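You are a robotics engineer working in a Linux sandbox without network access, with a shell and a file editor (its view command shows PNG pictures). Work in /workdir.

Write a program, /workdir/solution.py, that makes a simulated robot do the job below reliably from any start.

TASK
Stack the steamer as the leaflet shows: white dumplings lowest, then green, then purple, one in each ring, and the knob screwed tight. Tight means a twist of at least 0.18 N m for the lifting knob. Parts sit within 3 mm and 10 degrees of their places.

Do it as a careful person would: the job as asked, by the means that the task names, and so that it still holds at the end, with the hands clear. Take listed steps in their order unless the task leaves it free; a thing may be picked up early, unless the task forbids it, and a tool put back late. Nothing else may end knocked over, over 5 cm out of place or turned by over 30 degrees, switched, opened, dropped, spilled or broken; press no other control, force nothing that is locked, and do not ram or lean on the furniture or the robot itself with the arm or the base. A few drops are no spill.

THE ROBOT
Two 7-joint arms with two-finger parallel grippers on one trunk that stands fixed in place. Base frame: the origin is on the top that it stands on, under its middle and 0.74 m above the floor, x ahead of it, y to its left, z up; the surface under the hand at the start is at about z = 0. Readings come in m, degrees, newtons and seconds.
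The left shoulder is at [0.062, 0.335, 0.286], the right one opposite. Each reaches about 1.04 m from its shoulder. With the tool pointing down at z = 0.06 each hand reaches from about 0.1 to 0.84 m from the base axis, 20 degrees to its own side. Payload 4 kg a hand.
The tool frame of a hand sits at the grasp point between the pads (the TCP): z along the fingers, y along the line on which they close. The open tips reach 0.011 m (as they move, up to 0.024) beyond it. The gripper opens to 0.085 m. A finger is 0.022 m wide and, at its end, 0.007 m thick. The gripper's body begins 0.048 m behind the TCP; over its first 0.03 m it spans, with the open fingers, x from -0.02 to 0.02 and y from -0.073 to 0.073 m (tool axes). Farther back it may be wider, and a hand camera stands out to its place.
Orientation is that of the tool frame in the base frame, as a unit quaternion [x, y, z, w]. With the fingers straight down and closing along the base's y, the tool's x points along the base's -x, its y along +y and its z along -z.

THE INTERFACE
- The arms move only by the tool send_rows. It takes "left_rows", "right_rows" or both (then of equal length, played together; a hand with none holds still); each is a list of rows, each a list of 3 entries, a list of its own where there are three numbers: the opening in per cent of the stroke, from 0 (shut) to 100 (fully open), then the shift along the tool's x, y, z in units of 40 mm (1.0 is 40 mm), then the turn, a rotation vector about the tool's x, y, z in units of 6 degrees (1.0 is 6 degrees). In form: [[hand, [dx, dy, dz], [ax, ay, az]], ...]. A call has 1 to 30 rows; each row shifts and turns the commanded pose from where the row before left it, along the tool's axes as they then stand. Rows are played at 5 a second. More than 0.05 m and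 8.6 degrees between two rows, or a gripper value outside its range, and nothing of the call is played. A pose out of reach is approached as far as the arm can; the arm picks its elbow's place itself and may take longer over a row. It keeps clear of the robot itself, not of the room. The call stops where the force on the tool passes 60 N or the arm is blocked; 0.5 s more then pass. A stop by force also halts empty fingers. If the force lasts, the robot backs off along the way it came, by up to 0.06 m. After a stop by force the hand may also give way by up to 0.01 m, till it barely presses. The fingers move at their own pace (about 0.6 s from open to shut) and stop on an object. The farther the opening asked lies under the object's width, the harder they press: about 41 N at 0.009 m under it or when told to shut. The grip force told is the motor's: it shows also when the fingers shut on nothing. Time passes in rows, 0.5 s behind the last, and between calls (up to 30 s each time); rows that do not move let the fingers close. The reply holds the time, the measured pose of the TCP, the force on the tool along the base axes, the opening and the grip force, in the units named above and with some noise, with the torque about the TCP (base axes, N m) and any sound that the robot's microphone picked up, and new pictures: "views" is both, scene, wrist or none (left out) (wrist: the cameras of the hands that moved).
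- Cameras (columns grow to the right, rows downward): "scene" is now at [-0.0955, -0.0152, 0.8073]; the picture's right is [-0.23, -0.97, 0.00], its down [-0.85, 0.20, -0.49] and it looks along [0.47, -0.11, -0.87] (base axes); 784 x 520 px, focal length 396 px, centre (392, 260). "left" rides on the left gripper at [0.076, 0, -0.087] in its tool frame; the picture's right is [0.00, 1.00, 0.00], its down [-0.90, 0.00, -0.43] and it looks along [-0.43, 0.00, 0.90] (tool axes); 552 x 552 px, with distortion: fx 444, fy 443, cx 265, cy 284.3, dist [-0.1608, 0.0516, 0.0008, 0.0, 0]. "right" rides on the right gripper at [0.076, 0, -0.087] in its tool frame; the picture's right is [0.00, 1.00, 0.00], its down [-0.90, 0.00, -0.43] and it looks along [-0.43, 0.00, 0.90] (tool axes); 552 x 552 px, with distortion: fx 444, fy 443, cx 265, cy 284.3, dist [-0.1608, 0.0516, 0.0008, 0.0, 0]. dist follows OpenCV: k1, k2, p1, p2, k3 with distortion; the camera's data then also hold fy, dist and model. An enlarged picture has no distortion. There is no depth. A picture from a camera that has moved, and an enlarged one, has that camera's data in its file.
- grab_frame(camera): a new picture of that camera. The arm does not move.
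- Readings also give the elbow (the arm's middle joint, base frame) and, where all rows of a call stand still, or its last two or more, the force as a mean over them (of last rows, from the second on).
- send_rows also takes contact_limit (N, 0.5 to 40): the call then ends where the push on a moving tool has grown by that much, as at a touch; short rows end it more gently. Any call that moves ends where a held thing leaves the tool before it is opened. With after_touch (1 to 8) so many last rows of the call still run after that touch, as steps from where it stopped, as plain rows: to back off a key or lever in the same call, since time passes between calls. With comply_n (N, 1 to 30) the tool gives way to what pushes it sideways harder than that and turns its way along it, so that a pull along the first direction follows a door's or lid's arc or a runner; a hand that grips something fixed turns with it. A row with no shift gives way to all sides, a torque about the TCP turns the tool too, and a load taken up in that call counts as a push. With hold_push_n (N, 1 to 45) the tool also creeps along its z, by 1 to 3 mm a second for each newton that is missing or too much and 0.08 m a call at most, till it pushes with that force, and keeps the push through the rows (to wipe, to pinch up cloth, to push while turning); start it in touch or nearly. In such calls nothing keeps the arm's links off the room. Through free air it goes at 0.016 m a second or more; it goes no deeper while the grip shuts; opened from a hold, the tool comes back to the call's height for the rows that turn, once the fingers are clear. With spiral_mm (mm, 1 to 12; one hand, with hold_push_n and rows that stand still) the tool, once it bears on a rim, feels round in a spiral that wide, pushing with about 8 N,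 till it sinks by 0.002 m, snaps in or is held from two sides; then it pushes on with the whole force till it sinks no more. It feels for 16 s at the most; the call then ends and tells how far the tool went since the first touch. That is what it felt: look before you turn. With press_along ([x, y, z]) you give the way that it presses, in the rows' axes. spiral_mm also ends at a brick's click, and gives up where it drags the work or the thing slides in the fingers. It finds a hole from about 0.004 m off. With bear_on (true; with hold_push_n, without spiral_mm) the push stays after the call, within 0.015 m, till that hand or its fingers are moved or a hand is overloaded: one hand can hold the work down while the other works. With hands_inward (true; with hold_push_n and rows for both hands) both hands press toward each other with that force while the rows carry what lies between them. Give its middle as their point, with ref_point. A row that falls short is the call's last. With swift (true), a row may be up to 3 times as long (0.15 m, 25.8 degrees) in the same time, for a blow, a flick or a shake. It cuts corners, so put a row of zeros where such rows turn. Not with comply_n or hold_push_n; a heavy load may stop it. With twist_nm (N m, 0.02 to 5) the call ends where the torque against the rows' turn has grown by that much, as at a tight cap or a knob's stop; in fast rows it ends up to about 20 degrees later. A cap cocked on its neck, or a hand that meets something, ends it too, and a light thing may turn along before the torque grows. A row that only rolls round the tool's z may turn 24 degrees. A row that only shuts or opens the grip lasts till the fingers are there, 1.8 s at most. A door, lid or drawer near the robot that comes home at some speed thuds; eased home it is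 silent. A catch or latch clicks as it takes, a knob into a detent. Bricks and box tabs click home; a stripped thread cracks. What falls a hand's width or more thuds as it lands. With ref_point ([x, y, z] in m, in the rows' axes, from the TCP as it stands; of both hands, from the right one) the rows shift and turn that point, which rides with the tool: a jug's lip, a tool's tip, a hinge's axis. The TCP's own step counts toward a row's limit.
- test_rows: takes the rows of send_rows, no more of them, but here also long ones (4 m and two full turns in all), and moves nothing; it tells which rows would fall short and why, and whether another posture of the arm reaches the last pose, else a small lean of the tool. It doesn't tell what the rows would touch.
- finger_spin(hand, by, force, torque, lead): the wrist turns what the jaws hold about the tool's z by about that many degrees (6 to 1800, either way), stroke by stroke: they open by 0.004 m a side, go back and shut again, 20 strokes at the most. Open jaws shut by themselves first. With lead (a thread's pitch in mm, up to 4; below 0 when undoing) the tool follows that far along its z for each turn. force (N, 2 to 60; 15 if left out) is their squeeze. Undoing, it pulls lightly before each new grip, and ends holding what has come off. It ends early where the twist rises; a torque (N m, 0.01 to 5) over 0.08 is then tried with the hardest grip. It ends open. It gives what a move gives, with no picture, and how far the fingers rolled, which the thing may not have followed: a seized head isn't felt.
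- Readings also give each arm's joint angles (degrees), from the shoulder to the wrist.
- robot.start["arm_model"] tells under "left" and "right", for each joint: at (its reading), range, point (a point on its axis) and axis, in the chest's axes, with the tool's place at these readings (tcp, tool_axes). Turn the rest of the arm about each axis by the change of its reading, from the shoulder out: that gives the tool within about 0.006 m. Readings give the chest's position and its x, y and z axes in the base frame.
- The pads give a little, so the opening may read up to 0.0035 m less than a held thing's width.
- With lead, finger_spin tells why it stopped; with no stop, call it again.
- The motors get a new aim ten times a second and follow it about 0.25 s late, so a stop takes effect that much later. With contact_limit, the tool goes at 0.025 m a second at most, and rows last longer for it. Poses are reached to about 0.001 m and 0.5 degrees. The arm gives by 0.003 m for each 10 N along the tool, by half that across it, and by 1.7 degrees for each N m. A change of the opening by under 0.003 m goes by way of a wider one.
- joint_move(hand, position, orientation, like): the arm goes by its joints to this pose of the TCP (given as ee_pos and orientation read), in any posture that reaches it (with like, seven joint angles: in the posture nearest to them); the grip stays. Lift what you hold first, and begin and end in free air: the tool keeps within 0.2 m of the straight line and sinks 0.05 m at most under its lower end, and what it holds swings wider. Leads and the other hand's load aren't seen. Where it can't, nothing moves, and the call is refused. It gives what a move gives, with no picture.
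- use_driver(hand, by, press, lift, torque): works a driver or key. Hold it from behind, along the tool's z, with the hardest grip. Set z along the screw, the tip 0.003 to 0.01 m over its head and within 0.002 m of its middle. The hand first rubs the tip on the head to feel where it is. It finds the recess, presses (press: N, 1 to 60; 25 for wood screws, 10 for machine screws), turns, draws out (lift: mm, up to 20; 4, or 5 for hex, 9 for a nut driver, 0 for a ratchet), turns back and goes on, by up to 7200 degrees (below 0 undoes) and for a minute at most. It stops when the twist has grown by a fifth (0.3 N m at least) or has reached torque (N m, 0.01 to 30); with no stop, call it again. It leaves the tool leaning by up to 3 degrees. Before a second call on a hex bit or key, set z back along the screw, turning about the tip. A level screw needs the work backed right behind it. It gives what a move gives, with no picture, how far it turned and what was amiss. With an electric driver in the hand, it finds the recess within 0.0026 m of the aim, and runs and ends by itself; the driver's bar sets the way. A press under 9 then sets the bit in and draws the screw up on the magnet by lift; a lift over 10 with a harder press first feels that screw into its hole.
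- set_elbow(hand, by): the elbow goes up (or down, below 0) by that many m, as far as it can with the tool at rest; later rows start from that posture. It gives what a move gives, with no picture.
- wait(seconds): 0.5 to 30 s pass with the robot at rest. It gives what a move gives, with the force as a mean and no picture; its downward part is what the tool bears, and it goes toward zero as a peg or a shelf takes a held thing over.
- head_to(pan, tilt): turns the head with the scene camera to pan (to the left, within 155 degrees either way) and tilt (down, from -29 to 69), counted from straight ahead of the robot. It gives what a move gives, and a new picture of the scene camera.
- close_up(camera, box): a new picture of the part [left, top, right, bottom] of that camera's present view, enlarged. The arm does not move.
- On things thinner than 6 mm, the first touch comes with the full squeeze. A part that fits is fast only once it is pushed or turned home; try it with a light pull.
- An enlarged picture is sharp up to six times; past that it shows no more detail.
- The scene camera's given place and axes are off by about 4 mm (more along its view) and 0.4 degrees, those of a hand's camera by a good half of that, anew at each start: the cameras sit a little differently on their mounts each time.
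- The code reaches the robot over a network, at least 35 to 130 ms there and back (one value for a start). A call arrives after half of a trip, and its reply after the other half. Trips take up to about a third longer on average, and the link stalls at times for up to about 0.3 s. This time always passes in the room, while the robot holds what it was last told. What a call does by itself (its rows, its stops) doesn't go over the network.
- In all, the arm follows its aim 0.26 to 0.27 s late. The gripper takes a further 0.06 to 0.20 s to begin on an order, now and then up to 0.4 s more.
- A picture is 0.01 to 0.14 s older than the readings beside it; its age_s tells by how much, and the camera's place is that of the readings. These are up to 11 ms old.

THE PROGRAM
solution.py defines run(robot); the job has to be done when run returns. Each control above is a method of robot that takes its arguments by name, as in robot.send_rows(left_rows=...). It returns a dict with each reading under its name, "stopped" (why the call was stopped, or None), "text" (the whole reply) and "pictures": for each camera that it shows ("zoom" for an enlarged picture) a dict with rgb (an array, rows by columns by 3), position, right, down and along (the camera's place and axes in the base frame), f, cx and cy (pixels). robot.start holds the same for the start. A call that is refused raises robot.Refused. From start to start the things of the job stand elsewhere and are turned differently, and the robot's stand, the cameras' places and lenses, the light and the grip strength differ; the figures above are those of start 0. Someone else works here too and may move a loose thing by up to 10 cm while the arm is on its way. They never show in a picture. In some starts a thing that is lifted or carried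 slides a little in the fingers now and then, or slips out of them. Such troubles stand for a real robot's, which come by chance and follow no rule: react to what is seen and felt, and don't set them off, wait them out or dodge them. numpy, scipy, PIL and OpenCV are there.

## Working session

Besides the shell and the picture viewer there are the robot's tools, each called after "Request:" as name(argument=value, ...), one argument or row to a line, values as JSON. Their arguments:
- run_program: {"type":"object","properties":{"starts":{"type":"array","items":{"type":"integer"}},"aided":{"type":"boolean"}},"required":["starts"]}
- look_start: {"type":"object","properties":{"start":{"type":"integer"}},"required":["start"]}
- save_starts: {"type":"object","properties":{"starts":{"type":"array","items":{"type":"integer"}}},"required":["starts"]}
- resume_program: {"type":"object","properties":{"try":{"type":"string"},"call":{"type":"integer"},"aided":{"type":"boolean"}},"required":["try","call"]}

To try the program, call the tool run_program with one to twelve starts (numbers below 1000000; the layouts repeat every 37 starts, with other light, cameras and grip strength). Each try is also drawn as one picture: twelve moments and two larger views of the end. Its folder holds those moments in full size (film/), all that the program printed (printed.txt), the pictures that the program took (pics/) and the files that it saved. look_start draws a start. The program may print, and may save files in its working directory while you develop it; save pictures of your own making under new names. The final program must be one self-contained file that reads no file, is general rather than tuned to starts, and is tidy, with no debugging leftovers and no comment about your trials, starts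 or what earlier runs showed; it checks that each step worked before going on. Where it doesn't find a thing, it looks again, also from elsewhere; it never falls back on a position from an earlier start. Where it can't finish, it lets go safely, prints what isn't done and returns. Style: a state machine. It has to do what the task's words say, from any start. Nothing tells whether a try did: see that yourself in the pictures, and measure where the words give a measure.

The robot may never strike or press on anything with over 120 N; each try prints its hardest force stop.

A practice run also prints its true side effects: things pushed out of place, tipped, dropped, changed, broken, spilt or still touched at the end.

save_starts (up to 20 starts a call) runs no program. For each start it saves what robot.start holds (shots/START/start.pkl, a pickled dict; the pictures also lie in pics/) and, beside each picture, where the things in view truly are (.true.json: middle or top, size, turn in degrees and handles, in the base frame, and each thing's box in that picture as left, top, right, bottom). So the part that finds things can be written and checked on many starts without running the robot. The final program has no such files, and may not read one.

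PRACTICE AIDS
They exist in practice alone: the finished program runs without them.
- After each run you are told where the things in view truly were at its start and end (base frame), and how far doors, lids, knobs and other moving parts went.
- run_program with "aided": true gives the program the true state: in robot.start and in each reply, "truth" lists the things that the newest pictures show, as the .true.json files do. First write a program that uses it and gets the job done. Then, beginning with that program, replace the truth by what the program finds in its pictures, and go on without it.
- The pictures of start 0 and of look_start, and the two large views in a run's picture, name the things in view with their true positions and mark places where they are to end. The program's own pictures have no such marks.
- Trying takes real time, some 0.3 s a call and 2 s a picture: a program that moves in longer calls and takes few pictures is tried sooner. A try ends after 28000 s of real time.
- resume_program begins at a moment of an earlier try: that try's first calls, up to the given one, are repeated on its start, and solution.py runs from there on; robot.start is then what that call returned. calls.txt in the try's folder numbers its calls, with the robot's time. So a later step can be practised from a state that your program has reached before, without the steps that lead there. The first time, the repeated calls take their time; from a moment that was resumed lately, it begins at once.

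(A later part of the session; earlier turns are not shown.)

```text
                                                                                                                                                                                                                                                                                                                                                                                                                                                                                                                                                                                                                                                                                                                                                                                                                                                                                                                                                                                                                                                                                                                                                                                                                                                                                                                                                                                                                                                                                                                                                                                                                                                                                                                                                                                                                                                                                                                                                                                                                                                                                                                                                                                                                                                                                                                                                                                                                           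                                                                                                                                            
END stacked 19 clock 1390.5

start 78: the program ran to its end; ended at 1587 s after 911 calls; force stops 0; side effects: none; picture: runs/034_start78/film.png
truly, at the start (base frame, m): steamer stand middle [0.353, 0.139, 0.093], turned 89.0 degrees; steaming plate middle [0.416, 0.512, 0.013], turned -70.0 degrees; white dumpling middle [0.323, -0.25, 0.015], turned -29.0 degrees; white dumpling middle [0.14, -0.083, 0.015], turned -175.0 degrees; white dumpling middle [0.415, -0.011, 0.019], turned -178.0 degrees; white dumpling middle [0.404, -0.287, 0.015], turned -125.0 degrees; spacer sleeve middle [0.094, 0.164, 0.016], turned 177.0 degrees; steaming plate middle [0.416, 0.346, 0.013], turned -35.0 degrees; green dumpling middle [0.212, 0.21, 0.015], turned 109.0 degrees; green dumpling middle [0.234, -0.272, 0.015], turned 93.0 degrees; green dumpling middle [0.507, -0.101, 0.015], turned 138.0 degrees; green dumpling middle [0.184, 0.126, 0.015], turned -172.0 degrees; spacer sleeve middle [0.485, 0.1, 0.016], turned -18.0 degrees; steaming plate middle [0.25, 0.512, 0.013], turned -90.0 degrees; purple dumpling middle [0.091, -0.18, 0.015], turned 74.0 degrees; purple dumpling middle [0.415, -0.174, 0.019], turned 150.0 degrees
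truly, at the end (base frame, m): steamer stand middle [0.353, 0.14, 0.093], turned 89.0 degrees; steaming plate middle [0.353, 0.139, 0.084], turned -2.0 degrees; white dumpling middle [0.307, 0.14, 0.046], turned -11.0 degrees; white dumpling middle [0.352, 0.094, 0.046], turned 135.0 degrees; white dumpling middle [0.353, 0.186, 0.046], turned -60.0 degrees; spacer sleeve middle [0.353, 0.14, 0.108], turned 175.0 degrees; steaming plate middle [0.353, 0.139, 0.036], turned -91.0 degrees; green dumpling middle [0.308, 0.14, 0.094], turned -88.0 degrees; green dumpling middle [0.356, 0.186, 0.094], turned -13.0 degrees; spacer sleeve middle [0.353, 0.139, 0.156], turned -39.0 degrees; steaming plate middle [0.353, 0.14, 0.132], turned 178.0 degrees; purple dumpling middle [0.352, 0.096, 0.142], turned -78.0 degrees; purple dumpling middle [0.306, 0.141, 0.142], turned -93.0 degrees; purple dumpling middle [0.399, 0.139, 0.142], turned -86.0 degrees; purple dumpling middle [0.355, 0.185, 0.142], turned 64.0 degrees; spacer sleeve middle [0.353, 0.14, 0.06], turned -147.0 degrees
                                                                                                                                                                                                                                                                                                                                                                                                                                                                                                                                                                                                                                                                                                                                                                                                                                                                                                                                                                                                                                                                                                                                                                                                                                                                                                                                                       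                                                                                                                                                                                                                                                                                                                                                                                                                                                                                                                                                                                                                                                                                                                                                                                                                                                                                                                                                                                                                                                                                                                                                                                                                
END stacked 19 clock 1587.4

start 81: the program ran to its end; ended at 1264 s after 773 calls; force stops 0; side effects: none; picture: runs/034_start81/film.png
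truly, at the start (base frame, m): steamer stand middle [0.363, -0.016, 0.093], turned -88.0 degrees; steaming plate middle [0.466, 0.362, 0.013], turned -70.0 degrees; white dumpling middle [0.414, -0.241, 0.019], turned -31.0 degrees; white dumpling middle [0.508, -0.446, 0.015], turned -59.0 degrees; white dumpling middle [0.513, -0.055, 0.015], turned -43.0 degrees; white dumpling middle [0.467, -0.164, 0.019], turned 19.0 degrees; spacer sleeve middle [0.284, 0.2, 0.02], turned 162.0 degrees; steaming plate middle [0.466, 0.196, 0.013], turned -35.0 degrees; green dumpling middle [0.233, -0.07, 0.015], turned -51.0 degrees; green dumpling middle [0.334, -0.146, 0.019], turned -127.0 degrees; green dumpling middle [0.378, -0.417, 0.015], turned -115.0 degrees; green dumpling middle [0.18, -0.28, 0.015], turned -72.0 degrees; spacer sleeve middle [0.207, 0.07, 0.016], turned -98.0 degrees; steaming plate middle [0.3, 0.362, 0.013], turned -90.0 degrees; purple dumpling middle [0.514, 0.045, 0.015], turned -131.0 degrees; purple dumpling middle [0.167, -0.164, 0.015], turned -122.0 degrees
truly, at the end (base frame, m): steamer stand middle [0.363, -0.016, 0.093], turned -88.0 degrees; steaming plate middle [0.364, -0.016, 0.132], turned -89.0 degrees; white dumpling middle [0.364, -0.063, 0.046], turned -73.0 degrees; white dumpling middle [0.317, -0.017, 0.046], turned 63.0 degrees; spacer sleeve middle [0.363, -0.016, 0.156], turned -82.0 degrees; steaming plate middle [0.363, -0.016, 0.084], turned -89.0 degrees; green dumpling middle [0.319, -0.017, 0.094], turned -139.0 degrees; steaming plate middle [0.363, -0.016, 0.037], turned -178.0 degrees; purple dumpling middle [0.364, 0.029, 0.142], turned -146.0 degrees; purple dumpling middle [0.32, -0.016, 0.142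], turned -34.0 degrees; purple dumpling middle [0.364, -0.062, 0.142], turned -16.0 degrees; purple dumpling middle [0.41, -0.015, 0.142], turned 70.0 degrees; lifting knob middle [0.363, -0.016, 0.184], turned 173.0 degrees
                                                                                                                                                                                                                                                                                                                                                                                                                                                                                                                                                                                                                                                                                                                                                                                                                                                                                                                                                                                                                                                                                                                                                                                                                                                                                                                                                                                                                                                                                                                                                                                                                                                                                                                                                                                                                                                                                                                                                                                                                                                                                                                                                                                                                                                              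                                                                                                                                                                                                                                                                                                         
END stacked 19 clock 1263.8

start 83: the program ran to its end; ended at 1566 s after 945 calls; force stops 0; side effects: none; picture: runs/034_start83/film.png
truly, at the start (base frame, m): steamer stand middle [0.364, 0.146, 0.093], turned 8.0 degrees; steaming plate middle [0.466, 0.512, 0.013], turned -70.0 degrees; white dumpling middle [0.558, -0.229, 0.015], turned 161.0 degrees; white dumpling middle [0.411, -0.181, 0.019], turned -59.0 degrees; white dumpling middle [0.52, 0.169, 0.015], turned -5.0 degrees; white dumpling middle [0.467, -0.29, 0.015], turned 41.0 degrees; spacer sleeve middle [0.228, 0.387, 0.02], turned 73.0 degrees; steaming plate middle [0.466, 0.346, 0.013], turned -35.0 degrees; green dumpling middle [0.261, -0.172, 0.019], turned -143.0 degrees; green dumpling middle [0.201, -0.02, 0.015], turned 103.0 degrees; green dumpling middle [0.556, -0.108, 0.015], turned 66.0 degrees; green dumpling middle [0.394, -0.088, 0.019], turned -10.0 degrees; spacer sleeve middle [0.157, 0.369, 0.016], turned -32.0 degrees; steaming plate middle [0.3, 0.512, 0.013], turned -90.0 degrees; purple dumpling middle [0.494, 0.105, 0.015], turned -13.0 degrees; purple dumpling middle [0.373, -0.306, 0.015], turned -84.0 degrees
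truly, at the end (base frame, m): steamer stand middle [0.364, 0.146, 0.093], turned 8.0 degrees; steaming plate middle [0.364, 0.147, 0.132], turned 8.0 degrees; white dumpling middle [0.358, 0.193, 0.046], turned 179.0 degrees; white dumpling middle [0.319, 0.141, 0.046], turned 53.0 degrees; white dumpling middle [0.371, 0.102, 0.046], turned 50.0 degrees; white dumpling middle [0.41, 0.153, 0.046], turned -43.0 degrees; spacer sleeve middle [0.364, 0.146, 0.156], turned -89.0 degrees; steaming plate middle [0.364, 0.147, 0.037], turned -82.0 degrees; green dumpling middle [0.32, 0.142, 0.094], turned -26.0 degrees; green dumpling middle [0.369, 0.101, 0.094], turned 6.0 degrees; green dumpling middle [0.357, 0.193, 0.094], turned -60.0 degrees; green dumpling middle [0.409, 0.152, 0.094], turned -47.0 degrees; spacer sleeve middle [0.364, 0.147, 0.108], turned -144.0 degrees; steaming plate middle [0.364, 0.147, 0.084], turned -173.0 degrees; purple dumpling middle [0.37, 0.102, 0.142], turned -21.0 degrees; purple dumpling middle [0.318, 0.142, 0.142], turned 73.0 degrees
                                                                                                                                                                                                                                                                                                                                                                                                                                                                                                                                                                                                                                                                                                                                                                                                                                                                                                                                                                                                                                                                                                                                                                                                                                                                                                                                                         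                                                                                                                                                                                                                                                                                                                                                                                                                                                                                                                                                                                                                                                                                                                                                                                                                                                                                                                                                                                                                                                                                                                                                                                                              
END stacked 19 clock 1566.3

start 85: the program ran to its end; ended at 1168 s after 755 calls; force stops 0; side effects: none; picture: runs/034_start85/film.png
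truly, at the start (base frame, m): steamer stand middle [0.355, -0.222, 0.093], turned -98.0 degrees; steaming plate middle [0.466, 0.162, 0.013], turned -70.0 degrees; white dumpling middle [0.483, -0.268, 0.015], turned -8.0 degrees; white dumpling middle [0.497, -0.637, 0.015], turned -22.0 degrees; white dumpling middle [0.482, -0.506, 0.019], turned 133.0 degrees; white dumpling middle [0.615, -0.51, 0.015], turned -19.0 degrees; spacer sleeve middle [0.326, -0.072, 0.02], turned 178.0 degrees; steaming plate middle [0.466, -0.004, 0.013], turned -35.0 degrees; green dumpling middle [0.135, -0.129, 0.015], turned -76.0 degrees; green dumpling middle [0.352, -0.381, 0.019], turned -24.0 degrees; green dumpling middle [0.251, -0.465, 0.019], turned -72.0 degrees; spacer sleeve middle [0.212, -0.236, 0.016], turned 130.0 degrees; steaming plate middle [0.3, 0.162, 0.013], turned -90.0 degrees; purple dumpling middle [0.297, -0.641, 0.015], turned 50.0 degrees; purple dumpling middle [0.461, -0.348, 0.019], turned 22.0 degrees; spacer sleeve middle [0.24, -0.104, 0.016], turned -1.0 degrees
truly, at the end (base frame, m): steamer stand middle [0.355, -0.222, 0.093], turned -98.0 degrees; steaming plate middle [0.355, -0.222, 0.132], turned -98.0 degrees; white dumpling middle [0.363, -0.176, 0.046], turned -107.0 degrees; white dumpling middle [0.31, -0.214, 0.046], turned 150.0 degrees; white dumpling middle [0.348, -0.269, 0.046], turned 39.0 degrees; spacer sleeve middle [0.352, -0.08, 0.02], turned -176.0 degrees; steaming plate middle [0.355, -0.222, 0.037], turned -98.0 degrees; green dumpling middle [0.362, -0.177, 0.094], turned -70.0 degrees; green dumpling middle [0.31, -0.215, 0.094], turned 135.0 degrees; green dumpling middle [0.35, -0.268, 0.094], turned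 -31.0 degrees; steaming plate middle [0.355, -0.222, 0.084], turned -98.0 degrees; purple dumpling middle [0.36, -0.177, 0.142], turned 73.0 degrees; purple dumpling middle [0.311, -0.216, 0.142], turned -103.0 degrees; purple dumpling middle [0.4, -0.228, 0.142], turned 104.0 degrees; purple dumpling middle [0.348, -0.266, 0.142], turned -141.0 degrees; lifting knob middle [0.105, -0.016, 0.012], turned -79.0 degrees
                                                                                                                                                                                                                                                                                                                                                                                                                                                                                                                                                                                                                                                                                                                                                                                                                                                                                                                                                                                                                                                                                                                                                                                                                                                                                                                                                                                                                                                                                                                                                                                                                                                                                                                                                                                                                                                                                                                                                                                                                                                         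                                                                                                                                                                                                                                                                                                                                                                                                                                                                                                              
END stacked 17 clock 1167.9

start 87: the program ran to its end; ended at 1114 s after 678 calls; force stops 0; side effects: none; picture: runs/034_start87/film.png
truly, at the start (base frame, m): steamer stand middle [0.298, 0.149, 0.093], turned -90.0 degrees; steaming plate middle [0.416, 0.512, 0.013], turned -70.0 degrees; white dumpling middle [0.197, -0.068, 0.019], turned 69.0 degrees; white dumpling middle [0.307, -0.163, 0.019], turned -11.0 degrees; white dumpling middle [0.284, -0.069, 0.019], turned -68.0 degrees; white dumpling middle [0.419, 0.075, 0.015], turned 17.0 degrees; spacer sleeve middle [0.412, 0.218, 0.016], turned 99.0 degrees; steaming plate middle [0.416, 0.346, 0.013], turned -35.0 degrees; green dumpling middle [0.367, -0.303, 0.015], turned -134.0 degrees; green dumpling middle [0.449, -0.234, 0.015], turned -3.0 degrees; green dumpling middle [0.361, -0.02, 0.019], turned 102.0 degrees; green dumpling middle [0.087, -0.173, 0.015], turned -163.0 degrees; spacer sleeve middle [0.283, 0.314, 0.02], turned 0.0 degrees; steaming plate middle [0.25, 0.512, 0.013], turned -90.0 degrees; purple dumpling middle [0.504, -0.203, 0.015], turned 86.0 degrees; purple dumpling middle [0.213, -0.271, 0.015], turned -44.0 degrees
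truly, at the end (base frame, m): steamer stand middle [0.247, 0.155, 0.093], turned -100.0 degrees; steaming plate middle [0.248, 0.156, 0.085], turned -10.0 degrees; white dumpling middle [0.202, 0.163, 0.046], turned -122.0 degrees; steaming plate middle [0.247, 0.156, 0.037], turned -100.0 degrees; green dumpling middle [0.204, 0.165, 0.094], turned 4.0 degrees; green dumpling middle [0.238, 0.111, 0.094], turned -12.0 degrees; green dumpling middle [0.256, 0.201, 0.094], turned -129.0 degrees; green dumpling middle [0.292, 0.148, 0.094], turned 126.0 degrees; steaming plate middle [0.25, 0.512, 0.013], turned -90.0 degrees; purple dumpling middle [0.504, -0.203, 0.015], turned 86.0 degrees; purple dumpling middle [0.213, -0.271, 0.015], turned -44.0 degrees; purple dumpling middle [0.436, 0.162, 0.015], turned 75.0 degrees; purple dumpling middle [0.13, 0.06, 0.015], turned -51.0 degrees; spacer sleeve middle [0.296, 0.084, 0.01], turned 114.0 degrees; lifting knob middle [0.091, 0.225, 0.012], turned -143.0 degrees
                                                                                                                                                                                                                                                                                                                                                                                                                                                                                                                                                                                                                                                                                                                                                                                                                                                                                                                                                                                                                                                                                                                                                                                                                                                                                                                                                                                                                  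                                                                                                                                                                                                                                                                                                                                                                                                                                                                                                                                                                                                                                                                                                                                                                                                                                                                                                                                                                                                                                                                                                                                                     
END stacked 11 clock 1113.9

start 90: the program ran to its end; ended at 1072 s after 677 calls; force stops 0; side effects: none; picture: runs/034_start90/film.png
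truly, at the start (base frame, m): steamer stand middle [0.364, -0.016, 0.093], turned -88.0 degrees; steaming plate middle [0.466, 0.362, 0.013], turned -70.0 degrees; white dumpling middle [0.375, -0.25, 0.019], turned 97.0 degrees; white dumpling middle [0.277, -0.431, 0.015], turned 35.0 degrees; white dumpling middle [0.444, -0.145, 0.019], turned 75.0 degrees; white dumpling middle [0.155, -0.208, 0.015], turned -131.0 degrees; spacer sleeve middle [0.339, 0.185, 0.02], turned -97.0 degrees; steaming plate middle [0.466, 0.196, 0.013], turned -35.0 degrees; green dumpling middle [0.208, -0.016, 0.015], turned -37.0 degrees; green dumpling middle [0.486, -0.313, 0.019], turned 157.0 degrees; green dumpling middle [0.337, -0.179, 0.019], turned -179.0 degrees; green dumpling middle [0.208, -0.083, 0.015], turned 166.0 degrees; spacer sleeve middle [0.2, 0.087, 0.016], turned 168.0 degrees; steaming plate middle [0.3, 0.362, 0.013], turned -90.0 degrees; purple dumpling middle [0.662, -0.279, 0.015], turned -139.0 degrees; purple dumpling middle [0.526, -0.407, 0.015], turned -176.0 degrees
truly, at the end (base frame, m): steamer stand middle [0.377, 0.011, 0.093], turned -90.0 degrees; steaming plate middle [0.377, 0.012, 0.132], turned -1.0 degrees; white dumpling middle [0.332, 0.012, 0.046], turned 166.0 degrees; steaming plate middle [0.377, 0.011, 0.036], turned -90.0 degrees; green dumpling middle [0.331, 0.013, 0.094], turned -59.0 degrees; spacer sleeve middle [0.376, 0.012, 0.156], turned -163.0 degrees; steaming plate middle [0.376, 0.011, 0.084], turned -91.0 degrees; purple dumpling middle [0.422, 0.011, 0.142], turned -65.0 degrees; purple dumpling middle [0.378, 0.057, 0.142], turned -163.0 degrees; purple dumpling middle [0.376, -0.032, 0.142], turned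 -95.0 degrees; purple dumpling middle [0.333, 0.012, 0.142], turned 142.0 degrees; lifting knob middle [0.377, 0.011, 0.184], turned 69.0 degrees
                                                                                                                                                                                                                                                                                                                                                                                                                                                                                                                                                                                                                                                                                                                                                                                                                                                                                                                                                                                                                                                                                                                                                                                                                                                                                                                                                                                                                                                                                                                                                                                                                                                                                                                                                                                                                                                                                                                                                                                                                                                                                                                                                                                                                                                                                                                                             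                                                                                                                                                                                                                          
END stacked 19 clock 1072.3

start 116: the program ran to its end; ended at 1613 s after 890 calls; force stops 0; side effects: none; picture: runs/034_start116/film.png
truly, at the start (base frame, m): steamer stand middle [0.401, 0.128, 0.093], turned -177.0 degrees; steaming plate middle [0.416, 0.512, 0.013], turned -70.0 degrees; white dumpling middle [0.512, -0.09, 0.015], turned -167.0 degrees; white dumpling middle [0.366, -0.253, 0.015], turned -38.0 degrees; white dumpling middle [0.195, -0.092, 0.019], turned -43.0 degrees; white dumpling middle [0.499, -0.272, 0.015], turned -140.0 degrees; spacer sleeve middle [0.143, 0.346, 0.016], turned 105.0 degrees; steaming plate middle [0.416, 0.346, 0.013], turned -35.0 degrees; green dumpling middle [0.073, -0.166, 0.015], turned 158.0 degrees; green dumpling middle [0.509, -0.185, 0.015], turned -41.0 degrees; green dumpling middle [0.309, -0.052, 0.019], turned -154.0 degrees; green dumpling middle [0.27, -0.258, 0.015], turned -18.0 degrees; spacer sleeve middle [0.139, 0.114, 0.016], turned -73.0 degrees; steaming plate middle [0.25, 0.512, 0.013], turned -90.0 degrees; purple dumpling middle [0.22, -0.158, 0.019], turned 169.0 degrees; purple dumpling middle [0.393, -0.005, 0.019], turned -28.0 degrees
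truly, at the end (base frame, m): steamer stand middle [0.401, 0.128, 0.093], turned -176.0 degrees; steaming plate middle [0.402, 0.129, 0.084], turned 3.0 degrees; white dumpling middle [0.355, 0.126, 0.046], turned 139.0 degrees; spacer sleeve middle [0.401, 0.129, 0.156], turned 84.0 degrees; steaming plate middle [0.402, 0.129, 0.132], turned -87.0 degrees; green dumpling middle [0.357, 0.128, 0.094], turned 149.0 degrees; steaming plate middle [0.402, 0.129, 0.036], turned -177.0 degrees; purple dumpling middle [0.356, 0.127, 0.142], turned -39.0 degrees; purple dumpling middle [0.404, 0.085, 0.142], turned -11.0 degrees; purple dumpling middle [0.447, 0.132, 0.142], turned -46.0 degrees; purple dumpling middle [0.399, 0.174, 0.142], turned 14.0 degrees; lifting knob middle [0.401, 0.128, 0.184], turned -70.0 degrees
                                                                                                                                                                                                                                                                                                                                                                                                                                                                                                                                                                                                                                                                                                                                                                                                                                                                                                                                                                                                                                                                                                                                                                                                                                                                                                                                                                                                                                                                                                                                                                                                                            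                                                                                                                                                                                                                                                                                                                                                                                                                                                                                                                                                                                                                                                                                                                                                                                                                                                                                                                                           
END stacked 19 clock 1612.8
```

```bash
cd /workdir && for s in 57 59 61 63 75 78 81 83 85 87 90 116; do echo "== $s"; grep -E "DROP|Stopped|Not done|tight\.|LEANT|gap |Traceback|Hindered" runs/034_start$s/printed.txt | cut -c1-170; done
```

```text
== 57
DROP 43 plate [  0.4646   0.3536   0.1829 -79.8271  49.8685]
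DROP 213 sleeve [  0.2227   0.2111   0.2475 105.0515  50.127 ]
DROP 260 plate [  0.3066   0.5067   0.1591 146.8617  50.2906]
DROP 428 plate [ 0.4629  0.5061  0.136  65.0046 50.4135]
DROP 480 purple dumpling [  0.2884   0.1138   0.2417 -71.7386 -25.0705]
DROP 588 purple dumpling [  0.2457   0.1518   0.2424 -78.0634 -34.7155]
DROP 664 sleeve [ 0.2623  0.189   0.247  20.3546 50.0696]
Stopped: could not find a sleeve.
Not done: sleeve, knob.
== 59
DROP 49 plate [   0.414     0.096     0.2382 -117.5548   50.3972]
DROP 215 white dumpling [  0.3909  -0.3326   0.2416  87.1682 -16.2657]
DROP 314 sleeve [   0.2081   -0.024     0.213  -134.6286   49.495 ]
DROP 357 plate [ 0.2915  0.3591  0.1807 45.0943 50.0187]
Stopped: could not find a plate.
Not done: plate, purple dumpling, purple dumpling, purple dumpling, purple dumpling, sleeve, knob.
== 61
   gap 46 left [0.267 0.778 0.096 0.001 0.031 0.067 0.116]
   gap 47 left [0.268 0.778 0.096 0.001 0.031 0.071 0.118]
DROP 49 plate [  0.4653   0.1048   0.2385 -91.6017  49.6833]
   gap 74 left [0.271 0.78  0.095 0.001 0.028 0.072 0.121]
   gap 75 left [0.272 0.78  0.095 0.001 0.027 0.075 0.122]
DROP 243 sleeve [  0.357   -0.1082   0.2469 134.9178  50.0164]
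DROP 411 sleeve [   0.1515    0.0766    0.2471 -164.7833   50.1298]
Stopped: could not find a sleeve.
Not done: sleeve, knob.
== 63
DROP 274 green dumpling [  0.13    -0.0112   0.1354  -0.3405 -15.6282]
DROP 400 plate [  0.3068   0.3581   0.2381 134.8759  49.8198]
DROP 559 sleeve [  0.175    0.1492   0.2491 150.0822  49.6347]
The steamer is stacked and its knob is tight.
== 75
DROP 89 white dumpling [  0.2028  -0.2725   0.1141  44.7761 -34.4392]
DROP 136 white dumpling [  0.1496  -0.3862   0.161  -29.5735 -35.0697]
   gap 158 right [ 0.534 -0.009  0.678  0.749  0.786  0.427  0.445]
   LEANT 158 [('the right upper arm leant on something, up to 205 N', '')]
    RAISED Hindered('stopped in row 20 (right hand): the arm was blocked (upper arm on something outside); the commanded pose is now the measured one')
   gap 160 right [ 0.535 -0.009  0.678  0.751  0.786  0.434  0.453]
   LEANT 160 [('the right upper arm leant on something, up to 182 N', '')]
    RAISED Hindered('stopped in row 3 (right hand): the arm was blocked (upper arm on something outside); the commanded pose is now the measured one')
   gap 162 right [ 0.534 -0.008  0.678  0.75   0.786  0.437  0.456]
   LEANT 162 [('the right upper arm leant on something, up to 142 N', '')]
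    RAISED Hindered('stopped in row 3 (right hand): the arm was blocked (upper arm on something outside); the commanded pose is now the measured one')
   LEANT 164 [('the right upper arm leant on something, up to 32 N', '')]
DROP 361 plate [ 0.4214 -0.1024  0.2405 -2.9764 50.0513]
DROP 588 purple dumpling [  0.3567  -0.4291   0.1389 -29.8101 -16.0014]
DROP 702 knob [  0.1664  -0.0312   0.228  119.7429  -0.0416]
The steamer is stacked and its knob is tight.
== 78
DROP 45 plate [  0.4147   0.353    0.1816 -79.7647  49.7172]
DROP 221 sleeve [ 0.4758  0.0923  0.2346 44.9205 49.8548]
DROP 265 plate [ 0.411   0.504   0.181  65.1705 50.0799]
DROP 444 plate [  0.2567   0.5084   0.2398 147.1459  50.0235]
DROP 568 purple dumpling [  0.2026  -0.1702   0.206   14.9991 -24.8494]
DROP 720 knob [  0.2377   0.2843   0.2303 104.9061  20.0191]
The steamer is stacked and its knob is tight.
== 81
DROP 344 sleeve [   0.339     0.0801    0.2459 -146.3875   50.3109]
DROP 384 plate [ 0.4387  0.2604  0.2399 83.4712 50.1166]
DROP 472 purple dumpling [  0.4141  -0.3099   0.1382  90.2408 -15.7674]
DROP 638 knob [ 0.2453  0.1417  0.2283 45.0283  0.1497]
The steamer is stacked and its knob is tight.
== 83
DROP 146 white dumpling [  0.5592  -0.2312   0.2298 -44.9003 -15.8273]
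DROP 374 green dumpling [  0.3044  -0.0678   0.2409  96.3215 -24.9256]
DROP 474 sleeve [  0.2376   0.3843   0.1678 165.0384  49.437 ]
DROP 591 purple dumpling [  0.3072  -0.2582   0.1131  15.1481 -15.7228]
DROP 760 knob [  0.1688   0.3004   0.1349 165.2788  44.5693]
The steamer is stacked and its knob is tight.
== 85
DROP 297 green dumpling [  0.3533  -0.3784   0.1852  45.0729 -15.5799]
DROP 372 green dumpling [  0.3525  -0.3731   0.1616  -0.0819 -15.8709]
DROP 463 sleeve [   0.3447   -0.1108    0.2467 -154.0798   50.1818]
   gap 480 left [0.276 0.676 0.087 0.006 0.085 0.245 0.268]
   gap 481 left [0.275 0.68  0.087 0.005 0.084 0.248 0.269]
DROP 510 plate [  0.4643   0.0719   0.239  -18.3794  50.2072]
Stopped: could not find a sleeve.
Not done: sleeve, knob.
== 87
DROP 236 sleeve [  0.267    0.1369   0.2457 137.2823  49.3832]
DROP 298 green dumpling [  0.2778   0.0734   0.2422 145.0725 -16.5115]
DROP 451 sleeve [  0.369    0.1895   0.2462 115.044   49.9255]
Stopped: could not find a sleeve.
Not done: sleeve, plate, purple dumpling, purple dumpling, purple dumpling, purple dumpling, sleeve, knob.
== 90
DROP 51 plate [  0.4669   0.1882   0.1813 100.0149  49.8566]
DROP 254 plate [   0.3298    0.2692    0.2384 -147.0045   50.3572]
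The steamer is stacked and its knob is tight.
== 116
DROP 48 plate [  0.4088   0.275    0.2388 -86.3427  49.7995]
DROP 232 sleeve [  0.2397   0.1273   0.2472 130.6542  50.1479]
DROP 636 sleeve [  0.1979   0.3444   0.2462 175.7402  49.8436]
DROP 748 knob [0.1923 0.0768 0.2284 0.0007 0.2292]
The steamer is stacked and its knob is tight.
```

```bash
cd /workdir && grep -v "^ *$" runs/034_start57/printed.txt | cut -c1-200 | tail -110
```

```text
[ 994.2] #589 recover
[ 996.9] #591 inspect
    cpu 2.2
    stacked 16 stand [0.3596 0.1484 0.    ] 88.5 offs [1.0, 1.7, 0.3] loose on it []
[1008.4] #598 choose
[1008.4] #598 examine
    rests 607 3 purple dumpling (array([0.2408, 0.1544, 0.    ]), 0, 0.0, np.float32(0.9427547)) ('purple d', [0.24, 0.155, 0.015], 105.0, 0)
    cpu 2.8
[1027.5] #607 choose
    pick right purple dumpling [0.2408 0.1544 0.    ] grip [150. -16.] cost 3.4    cpu 0.5
[1027.5] #607 approach
    sight 610 True [0.2405 0.1546 0.    ] d [-0.2812  0.1756] ('purple d', [0.24, 0.155, 0.015], 105.0, 0)
[1030.3] #610 grasp
    sight 612 True [0.2409 0.154  0.    ] d [ 0.3094 -0.5952] ('purple d', [0.24, 0.155, 0.015], 105.0, 0)
   c 614 send_rows right [0.2384, 0.1552, 0.031] F [-0.3, -0.6, 0.3] M [-0.05, -0.01, -0.02] op 0.0545 0.1  {} 
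[1039.0] #615 carry
[1044.9] #618 set_in_ring
   c 622 send_rows right [0.3582, 0.1973, 0.1621] F [0.5, 0.3, 0.3] M [0.02, 0.01, 0.01] op 0.0377 13.8  {} 
   c 623 send_rows right [0.3583, 0.1974, 0.1579] F [0.4, 0.3, 1.3] M [0.01, 0.01, 0.03] op 0.0377 13.4 stopped in row 7 (right hand): TOUCH {} 
    felt 0.8 off [-0.7801  0.5468]
[1053.0] #625 inspect
    cpu 2.4
    stacked 17 stand [0.3597 0.1484 0.    ] 88.8 offs [1.6, 0.8, 2.1, 0.3] loose on it []
[1065.7] #632 choose
[1065.7] #632 examine
    rests 647 2 sleeve (array([0.2206, 0.2205, 0.    ]), 0, 0.0, np.float32(0.9704467)) ('white du', [0.313, 0.149, 0.046], 75.0, 0)
    cpu 2.2
[1101.3] #647 choose
    pick right sleeve [0.2206 0.2205 0.    ] grip [15. 50.] cost 3.8 rest   cpu 0.3
[1101.3] #647 approach
    sight 654 True [0.22   0.2201 0.    ] d [-0.5918 -0.4162] ('white du', [0.313, 0.149, 0.046], 75.0, 0)
[1115.5] #654 grasp
    sight 656 True [0.2203 0.2205 0.    ] d [0.3272 0.3563] ('white du', [0.313, 0.149, 0.046], 75.0, 0)
   c 660 send_rows right [0.2091, 0.2173, 0.0362] F [0.2, 0.5, -0.3] M [-0.03, 0.04, -0.02] op 0.0382 0.0  {} 
[1124.0] #661 carry
DROP 664 sleeve [ 0.2623  0.189   0.247  20.3546 50.0696]
    RAISED Slipped()
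[1129.0] #665 recover
[1132.5] #667 inspect
    cpu 2.4
    stacked 17 stand [0.3597 0.1483 0.    ] 88.7 offs [1.6, 0.9, 2.1, 0.2] loose on it []
[1148.2] #675 choose
[1148.2] #675 examine
    cpu 2.4
[1171.2] #685 choose
[1171.2] #685 search
    cpu 7.3
    stand [0.3597 0.1483 0.    ] 88.7 {'plate': 0, 'white ': 0, 'green ': 0, 'purple': 0, 'sleeve': 1, 'knob': 1}
[1193.6] #696 choose
[1193.6] #696 examine
    rests 705 3 sleeve (array([0.341 , 0.3494, 0.004 ]), 90, np.float64(52.5), np.float32(0.9038934)) ('white du', [0.36, 0.195, 0.046], 28.0, 0)
[1207.4] #705 choose
    pick left sleeve [0.341  0.3494 0.004 ] grip [ 52.5 -42. ] cost 13.8  ASIDE SWING 90 cpu 1.3
[1207.4] #705 approach
    sight 708 True [0.3407 0.3498 0.004 ] d [-0.3107  0.3402] ('white du', [0.36, 0.195, 0.046], 28.0, 0)
[1211.2] #708 grasp
    sight 710 True [0.3412 0.3498 0.004 ] d [0.4855 0.0199] ('white du', [0.36, 0.195, 0.046], 28.0, 0)
   c 712 send_rows left [0.3502, 0.3616, 0.0306] F [-0.6, 0.0, 0.6] M [0.0, -0.01, 0.02] op 0.0376 0.1  {} 
[1218.5] #713 carry
[1225.9] #716 put_aside
   c 717 send_rows left [0.3561, -0.0437, 0.0385] F [-0.3, -0.3, -0.1] M [-0.01, 0.0, -0.02] op 0.0204 28.0  {} 
   c 718 send_rows left [0.3562, -0.0439, 0.0357] F [-0.1, 0.1, 0.2] M [-0.01, -0.03, 0.01] op 0.0204 27.7 stopped in row 6 (left hand): TOUCH {} 
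    felt 1.4 off [-0.2899 -0.2644]
[1231.9] #720 inspect
    cpu 2.2
    stacked 17 stand [0.3594 0.1484 0.    ] 88.8 offs [1.5, 0.9, 2.1, 0.3] loose on it []
[1234.6] #723 choose
[1234.6] #723 examine
    rests 739 3 sleeve (array([ 0.3717, -0.0354,  0.004 ]), 0, 0.0, np.float32(0.5503921)) ('white du', [0.359, 0.102, 0.046], -47.0, 0)
    cpu 3.4
[1265.4] #739 choose
[1265.4] #739 search
    cpu 10.9
    stand [0.3594 0.1484 0.    ] 88.8 {'plate': 0, 'white ': 0, 'green ': 0, 'purple': 0, 'sleeve': 1, 'knob': 1}
[1281.2] #748 choose
[1281.2] #748 examine
    rests 761 3 sleeve (array([ 0.371 , -0.0394,  0.004 ]), 0, 0.0, np.float32(0.5380482)) ('spacer s', [0.37, -0.036, 0.02], -172.0, 180)
    cpu 3.5
[1308.9] #761 choose
[1308.9] #761 search
    cpu 10.2
    stand [0.3594 0.1484 0.    ] 88.8 {'plate': 0, 'white ': 0, 'green ': 0, 'purple': 0, 'sleeve': 1, 'knob': 1}
[1330.3] #772 choose
[1330.3] #772 examine
    rests 781 3 sleeve (array([ 0.371 , -0.0373,  0.004 ]), 0, 0.0, np.float32(0.5636392)) ('white du', [0.359, 0.102, 0.046], -47.0, 0)
    cpu 4.2
[1345.7] #781 choose
[1345.7] #781 search
    cpu 11.2
    stand [0.3594 0.1484 0.    ] 88.8 {'plate': 0, 'white ': 0, 'green ': 0, 'purple': 0, 'sleeve': 1, 'knob': 1}
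[1375.4] #797 choose
[1375.4] #797 examine
    rests 810 3 sleeve (array([ 0.3695, -0.0369,  0.004 ]), 0, 0.0, np.float32(0.50112927)) ('white du', [0.359, 0.102, 0.046], -47.0, 0)
    cpu 3.9
[1401.5] #810 choose
[1401.5] #810 search
    cpu 19.2
    stand [0.3594 0.1484 0.    ] 88.8 {'plate': 0, 'white ': 0, 'green ': 0, 'purple': 0, 'sleeve': 1, 'knob': 1}
[1447.3] #836 choose
[1447.3] #836 examine
    rests 849 3 sleeve (array([ 0.3699, -0.0372,  0.004 ]), 0, 0.0, np.float32(0.50730956)) ('white du', [0.359, 0.102, 0.046], -47.0, 0)
    cpu 4.0
[1473.6] #849 choose
[1473.6] #849 search
    RAISED CannotFinish('could not find a sleeve')
Stopped: could not find a sleeve.
[1473.6] #849 give_up
[1473.6] #849 finish
Not done: sleeve, knob.
END stacked 17 clock 1481.2
```

```bash
cd /workdir && awk '/DROP 136/,/#19[0-9] /' runs/034_start75/printed.txt | cut -c1-220 | head -60; grep -E "^ *1(4[0-9]|5[0-9]|6[0-9]) " runs/034_start75/calls.txt | cut -c1-150; grep room runs/034_start75/printed.txt
```

```text
DROP 136 white dumpling [  0.1496  -0.3862   0.161  -29.5735 -35.0697]
    RAISED Slipped()
[ 215.2] #137 recover
[ 217.8] #139 inspect
    cpu 2.6
    stacked 2 stand [ 0.3476 -0.2227  0.    ] -0.8 offs [0.4] loose on it []
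[ 229.2] #146 choose
[ 229.2] #146 examine
   gap 158 right [ 0.534 -0.009  0.678  0.749  0.786  0.427  0.445]
   LEANT 158 [('the right upper arm leant on something, up to 205 N', '')]
   c 158 send_rows right [0.2073, -0.333, 0.3283] F [-0.4, -0.4, -0.3] M [-0.02, -0.02, 0.01] op 0.0851 0.0 stopped in row 20 (right hand): the arm was blocked (upper arm on some {'the right upper arm leant on something,
    RAISED Hindered('stopped in row 20 (right hand): the arm was blocked (upper arm on something outside); the commanded pose is now the measured one')
[ 259.6] #158 recover
   gap 160 right [ 0.535 -0.009  0.678  0.751  0.786  0.434  0.453]
   LEANT 160 [('the right upper arm leant on something, up to 182 N', '')]
   c 160 send_rows right [0.2064, -0.3324, 0.3425] F [0.0, -0.5, 0.3] M [0.0, -0.01, 0.03] op 0.0851 0.0 stopped in row 3 (right hand): the arm was blocked (upper arm on somet {'the right upper arm leant on something, up
    RAISED Hindered('stopped in row 3 (right hand): the arm was blocked (upper arm on something outside); the commanded pose is now the measured one')
[ 260.9] #160 recover
   gap 162 right [ 0.534 -0.008  0.678  0.75   0.786  0.437  0.456]
   LEANT 162 [('the right upper arm leant on something, up to 142 N', '')]
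   c 162 send_rows right [0.2066, -0.3295, 0.3494] F [-0.2, 0.4, -0.1] M [0.0, 0.01, -0.01] op 0.0851 0.1 stopped in row 3 (right hand): the arm was blocked (upper arm on somet {'the right upper arm leant on something, u
    RAISED Hindered('stopped in row 3 (right hand): the arm was blocked (upper arm on something outside); the commanded pose is now the measured one')
[ 262.0] #162 recover
   LEANT 164 [('the right upper arm leant on something, up to 32 N', '')]
[ 272.7] #165 inspect
    stacked 2 stand [ 0.3478 -0.2226  0.    ] -1.0 offs [0.5] loose on it []
[ 278.5] #169 choose
[ 278.5] #169 examine
    rests 179 2 white dumpling (array([ 0.1897, -0.2733,  0.    ]), 0, 0.0, np.float32(0.98960996)) ('white du', [0.19, -0.273, 0.015], 85.0, 0)
    cpu 2.4
[ 299.9] #179 choose
    pick right white dumpling [ 0.1897 -0.2733  0.    ] grip [ 45. -35.] cost 3.0 rest   cpu 0.3
[ 299.9] #179 approach
    sight 186 True [ 0.1895 -0.2737  0.    ] d [-0.1995 -0.3852] ('white du', [0.19, -0.273, 0.015], 85.0, 0)
[ 314.9] #186 grasp
    sight 188 True [ 0.1897 -0.274   0.    ] d [ 0.2244 -0.3534] ('white du', [0.19, -0.273, 0.015], 85.0, 0)
   c 193 send_rows right [0.1951, -0.2692, 0.0308] F [-0.2, 0.5, -0.2] M [-0.03, 0.0, -0.03] op 0.0546 0.1  {} 
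[ 325.0] #194 carry
140 218.1 s test_rows
141 220.5 s send_rows
142 223.4 s joint_move
143 225.7 s joint_move
144 225.8 s test_rows
145 229.2 s send_rows
146 229.3 s grab_frame
147 231.9 s test_rows
148 235.5 s send_rows
149 235.6 s grab_frame
150 237.2 s test_rows
151 239.4 s send_rows
152 245.5 s joint_move
153 248.2 s joint_move
154 248.2 s test_rows
155 251.4 s send_rows
156 251.5 s grab_frame
157 251.8 s test_rows
158 259.6 s send_rows
159 259.7 s test_rows
160 260.9 s send_rows
161 261.0 s test_rows
162 262.0 s send_rows
163 262.1 s test_rows
164 265.6 s send_rows
165 272.7 s joint_move
166 275.5 s joint_move
167 275.5 s test_rows
168 278.5 s send_rows
169 278.6 s grab_frame
    mount [ 0.0036 -0.004   0.0068  0.0016  0.0012 -0.002 ] room 0.799 0.399 -0.795 [ 0.6438 -0.204   0.1369] 2
```

```bash
cd /workdir && for s in 59 61 85 87; do echo "=== $s"; tac runs/034_start$s/printed.txt | awk '/DROP/{print; exit} {print}' | tac | grep -v "^ *$" | grep -E "DROP|search|examine|rests|stand \[.*\{|RAISED|sight|pick" | cut -c1-190 | tail -32; done
```

```text
=== 59
    sight 444 True [ 0.1683 -0.3021  0.    ] d [ 0.5749 -0.6165] ('green du', [0.169, -0.302, 0.015], 58.0, 0)
    sight 446 True [ 0.168  -0.3023  0.    ] d [-0.2991 -0.218 ] ('green du', [0.169, -0.302, 0.015], 58.0, 0)
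[ 739.5] #464 search
    stand [ 0.3573 -0.0176  0.    ] 3.6 {'plate': 0, 'white ': 0, 'green ': 1, 'purple': 4, 'sleeve': 1, 'knob': 1}
    pick right green dumpling [ 0.5655 -0.0118  0.    ] grip [180. -16.] cost 9.9 rest   cpu 0.6
    sight 475 True [ 0.5647 -0.0117  0.    ] d [-0.7413  0.0552] ('green du', [0.565, -0.012, 0.015], 92.0, 0)
    sight 477 True [ 0.5647 -0.0115  0.    ] d [-0.0222  0.218 ] ('green du', [0.565, -0.012, 0.015], 92.0, 0)
    pick right sleeve [0.2893 0.2139 0.004 ] grip [-210.   50.] cost 1.9    cpu 0.5
    sight 495 True [0.2897 0.2141 0.004 ] d [0.3345 0.1925] ('spacer s', [0.29, 0.214, 0.02], -160.0, 0)
    sight 497 True [0.2894 0.2143 0.004 ] d [-0.227   0.2004] ('spacer s', [0.29, 0.214, 0.02], -160.0, 0)
[ 823.3] #515 search
    stand [ 0.3573 -0.0172  0.    ] 3.2 {'plate': 1, 'white ': 0, 'green ': 0, 'purple': 4, 'sleeve': 0, 'knob': 1}
    pick right plate [0.427 0.108 0.   ] grip [-33.  50.] cost 14.3 rest   cpu 0.2
    sight 526 False [0.427 0.108 0.   ] d [0. 0.] ('steaming', [0.421, 0.109, 0.023], -57.0, 0)
[ 850.8] #526 search
    stand [ 0.3573 -0.0172  0.    ] 3.2 {'plate': 1, 'white ': 0, 'green ': 0, 'purple': 4, 'sleeve': 0, 'knob': 1}
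    pick right plate [0.421 0.108 0.   ] grip [147.  50.] cost 15.1 rest   cpu 0.3
    sight 540 False [0.421 0.108 0.   ] d [0. 0.] ('steaming', [0.421, 0.109, 0.023], -57.0, 0)
[ 882.4] #540 search
    stand [ 0.3573 -0.0172  0.    ] 3.2 {'plate': 1, 'white ': 0, 'green ': 0, 'purple': 4, 'sleeve': 0, 'knob': 1}
    pick left plate [0.427 0.114 0.004] grip [-135.   50.] cost 4.3 rest   cpu 0.1
    sight 551 False [0.427 0.114 0.004] d [0. 0.] ('steaming', [0.421, 0.109, 0.023], -57.0, 0)
[ 910.8] #551 search
    stand [ 0.3573 -0.0172  0.    ] 3.2 {'plate': 1, 'white ': 0, 'green ': 0, 'purple': 4, 'sleeve': 0, 'knob': 1}
    pick right plate [0.421 0.111 0.004] grip [-33.  50.] cost 14.0 rest   cpu 0.4
    sight 561 False [0.421 0.111 0.004] d [0. 0.] ('steaming', [0.421, 0.109, 0.023], -57.0, 0)
[ 931.6] #561 search
    stand [ 0.3573 -0.0172  0.    ] 3.2 {'plate': 1, 'white ': 0, 'green ': 0, 'purple': 4, 'sleeve': 0, 'knob': 1}
    pick right plate [0.421 0.108 0.   ] grip [147. -40.] cost 18.9 rest ASIDE  cpu 7.5
    sight 579 False [0.421 0.108 0.   ] d [0. 0.] ('steaming', [0.421, 0.109, 0.023], -57.0, 0)
[ 978.4] #579 search
    RAISED CannotFinish('could not find a plate')
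=== 61
[ 642.0] #417 examine
    rests 430 3 sleeve (array([0.1427, 0.0749, 0.    ]), 0, 0.0, np.float32(0.98982453)) ('spacer s', [0.143, 0.075, 0.016], 28.0, 0)
    pick right sleeve [0.1427 0.0749 0.    ] grip [165.  50.] cost 2.1    cpu 0.2
    sight 433 True [0.1426 0.0753 0.    ] d [-0.1413  0.378 ] ('spacer s', [0.143, 0.075, 0.016], 28.0, 0)
    sight 435 True [0.1423 0.0757 0.    ] d [-0.276   0.4328] ('spacer s', [0.143, 0.075, 0.016], 28.0, 0)
    pick right plate [0.4657 0.2622 0.004 ] grip [65.1837 50.    ] cost 1.7    cpu 0.3
    sight 456 True [0.4664 0.2622 0.004 ] d [0.709  0.0697] ('steaming', [0.466, 0.262, 0.013], -70.0, 0)
    sight 458 True [0.4665 0.2624 0.004 ] d [0.0868 0.1597] ('steaming', [0.466, 0.262, 0.013], -70.0, 0)
    pick right purple dumpling [ 0.3194 -0.2809  0.004 ] grip [ 30. -16.] cost 1.1    cpu 0.3
    sight 477 True [ 0.3208 -0.2837  0.004 ] d [ 1.3968 -2.7495] ('purple d', [0.322, -0.283, 0.019], 16.0, 0)
    sight 479 True [ 0.3214 -0.2838  0.004 ] d [ 0.6112 -0.1128] ('purple d', [0.322, -0.283, 0.019], 16.0, 0)
    pick right purple dumpling [ 0.4319 -0.27    0.004 ] grip [-60. -16.] cost 1.0    cpu 0.4
    sight 499 True [ 0.4313 -0.2688  0.004 ] d [-0.6336  1.2187] ('white du', [0.349, -0.149, 0.046], -114.0, 0)
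    sight 501 True [ 0.4311 -0.269   0.004 ] d [-0.1585 -0.2542] ('white du', [0.349, -0.149, 0.046], -114.0, 0)
    pick right purple dumpling [ 0.6235 -0.3716  0.    ] grip [-105.  -25.] cost 2.2    cpu 0.3
    sight 521 True [ 0.6224 -0.3725  0.    ] d [-1.1813 -0.943 ] ('purple d', [0.623, -0.373, 0.015], -107.0, 0)
    sight 523 True [ 0.623  -0.3719  0.    ] d [0.6219 0.5841] ('purple d', [0.623, -0.373, 0.015], -107.0, 0)
    pick right purple dumpling [ 0.4368 -0.5322  0.    ] grip [105. -16.] cost 1.4    cpu 0.3
    sight 545 True [ 0.4374 -0.5314  0.    ] d [0.5757 0.828 ] ('purple d', [0.437, -0.531, 0.015], 121.0, 0)
    sight 547 True [ 0.437  -0.5311  0.    ] d [-0.4254  0.2654] ('purple d', [0.437, -0.531, 0.015], 121.0, 0)
[ 870.5] #565 search
    stand [ 0.3484 -0.1005  0.    ] -0.4 {'plate': 0, 'white ': 0, 'green ': 0, 'purple': 0, 'sleeve': 0, 'knob': 1}
[ 974.4] #614 search
    stand [ 0.3484 -0.1005  0.    ] -0.4 {'plate': 0, 'white ': 0, 'green ': 0, 'purple': 0, 'sleeve': 0, 'knob': 1}
[1095.6] #671 search
    stand [ 0.3484 -0.1005  0.    ] -0.4 {'plate': 0, 'white ': 0, 'green ': 0, 'purple': 0, 'sleeve': 0, 'knob': 1}
[1200.4] #729 search
    stand [ 0.3484 -0.1005  0.    ] -0.4 {'plate': 0, 'white ': 0, 'green ': 0, 'purple': 0, 'sleeve': 0, 'knob': 1}
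[1292.6] #774 search
    stand [ 0.3484 -0.1005  0.    ] -0.4 {'plate': 0, 'white ': 0, 'green ': 0, 'purple': 0, 'sleeve': 0, 'knob': 1}
[1376.9] #818 search
    RAISED CannotFinish('could not find a sleeve')
=== 85
    sight 568 True [ 0.1617 -0.4824  0.    ] d [-0.0704  0.4775] ('purple d', [0.139, -0.394, 0.015], 91.0, 0)
    pick right purple dumpling [ 0.2958 -0.6416  0.    ] grip [ 60. -16.] cost 1.5 rest   cpu 1.3
    sight 593 True [ 0.2971 -0.6422  0.    ] d [ 1.3068 -0.5369] ('purple d', [0.297, -0.641, 0.015], 50.0, 0)
    sight 595 True [ 0.2974 -0.6418  0.    ] d [0.268  0.3612] ('purple d', [0.297, -0.641, 0.015], 50.0, 0)
    pick right purple dumpling [ 0.1401 -0.3941  0.    ] grip [-30. -35.] cost 7.9    cpu 1.0
    sight 616 True [ 0.139  -0.3937  0.    ] d [-1.156   0.3753] ('purple d', [0.139, -0.394, 0.015], 91.0, 0)
    sight 618 True [ 0.1385 -0.3942  0.    ] d [-0.4888 -0.4697] ('purple d', [0.139, -0.394, 0.015], 91.0, 0)
[ 993.0] #638 examine
[1009.2] #647 examine
    rests 656 3 sleeve (array([ 0.351 , -0.0843,  0.004 ]), 90, np.float64(82.5), np.float32(0.5482143)) ('spacer s', [0.352, -0.08, 0.02], -176.0, 119)
[1016.9] #656 search
    stand [ 0.355  -0.2224  0.    ] 82.3 {'plate': 0, 'white ': 0, 'green ': 0, 'purple': 0, 'sleeve': 1, 'knob': 1}
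[1020.4] #660 examine
    rests 669 3 sleeve (array([ 0.3511, -0.0843,  0.004 ]), 90, np.float64(82.5), np.float32(0.5470653)) ('spacer s', [0.352, -0.08, 0.02], -176.0, 119)
[1031.9] #669 search
    stand [ 0.355  -0.2224  0.    ] 82.3 {'plate': 0, 'white ': 0, 'green ': 0, 'purple': 0, 'sleeve': 1, 'knob': 1}
[1045.5] #676 examine
    rests 688 3 sleeve (array([ 0.3518, -0.0843,  0.004 ]), 90, np.float64(82.5), np.float32(0.5348484)) ('spacer s', [0.352, -0.08, 0.02], -176.0, 119)
[1060.8] #688 search
    stand [ 0.355  -0.2224  0.    ] 82.3 {'plate': 0, 'white ': 0, 'green ': 0, 'purple': 0, 'sleeve': 1, 'knob': 1}
[1080.0] #698 examine
    rests 711 3 sleeve (array([ 0.3521, -0.0842,  0.004 ]), 90, np.float64(82.5), np.float32(0.5301155)) ('spacer s', [0.352, -0.08, 0.02], -176.0, 119)
[1096.6] #711 search
    stand [ 0.355  -0.2224  0.    ] 82.3 {'plate': 0, 'white ': 0, 'green ': 0, 'purple': 0, 'sleeve': 1, 'knob': 1}
[1108.0] #717 examine
    rests 730 3 sleeve (array([ 0.352 , -0.0839,  0.004 ]), 90, np.float64(82.5), np.float32(0.5339082)) ('spacer s', [0.352, -0.08, 0.02], -176.0, 119)
[1124.1] #730 search
    stand [ 0.355  -0.2224  0.    ] 82.3 {'plate': 0, 'white ': 0, 'green ': 0, 'purple': 0, 'sleeve': 1, 'knob': 1}
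[1143.0] #740 examine
    rests 753 3 sleeve (array([ 0.352 , -0.0843,  0.004 ]), 90, np.float64(82.5), np.float32(0.5314387)) ('spacer s', [0.352, -0.08, 0.02], -176.0, 119)
[1161.1] #753 search
    RAISED CannotFinish('could not find a sleeve')
=== 87
DROP 451 sleeve [  0.369    0.1895   0.2462 115.044   49.9255]
    RAISED Slipped()
[ 699.5] #457 search
    stand [0.2475 0.1552 0.    ] 79.4 {'plate': 1, 'white ': 0, 'green ': 0, 'purple': 4, 'sleeve': 0, 'knob': 1}
[ 772.9] #496 search
    stand [0.2475 0.1552 0.    ] 79.4 {'plate': 1, 'white ': 0, 'green ': 0, 'purple': 4, 'sleeve': 0, 'knob': 1}
[ 861.8] #546 search
    stand [0.2475 0.1552 0.    ] 79.4 {'plate': 1, 'white ': 0, 'green ': 0, 'purple': 4, 'sleeve': 0, 'knob': 1}
[ 945.2] #590 search
    stand [0.2475 0.1552 0.    ] 79.4 {'plate': 1, 'white ': 0, 'green ': 0, 'purple': 4, 'sleeve': 0, 'knob': 1}
[1018.0] #634 search
    stand [0.2475 0.1552 0.    ] 79.4 {'plate': 1, 'white ': 0, 'green ': 0, 'purple': 4, 'sleeve': 0, 'knob': 1}
[1103.7] #675 search
    RAISED CannotFinish('could not find a sleeve')
```

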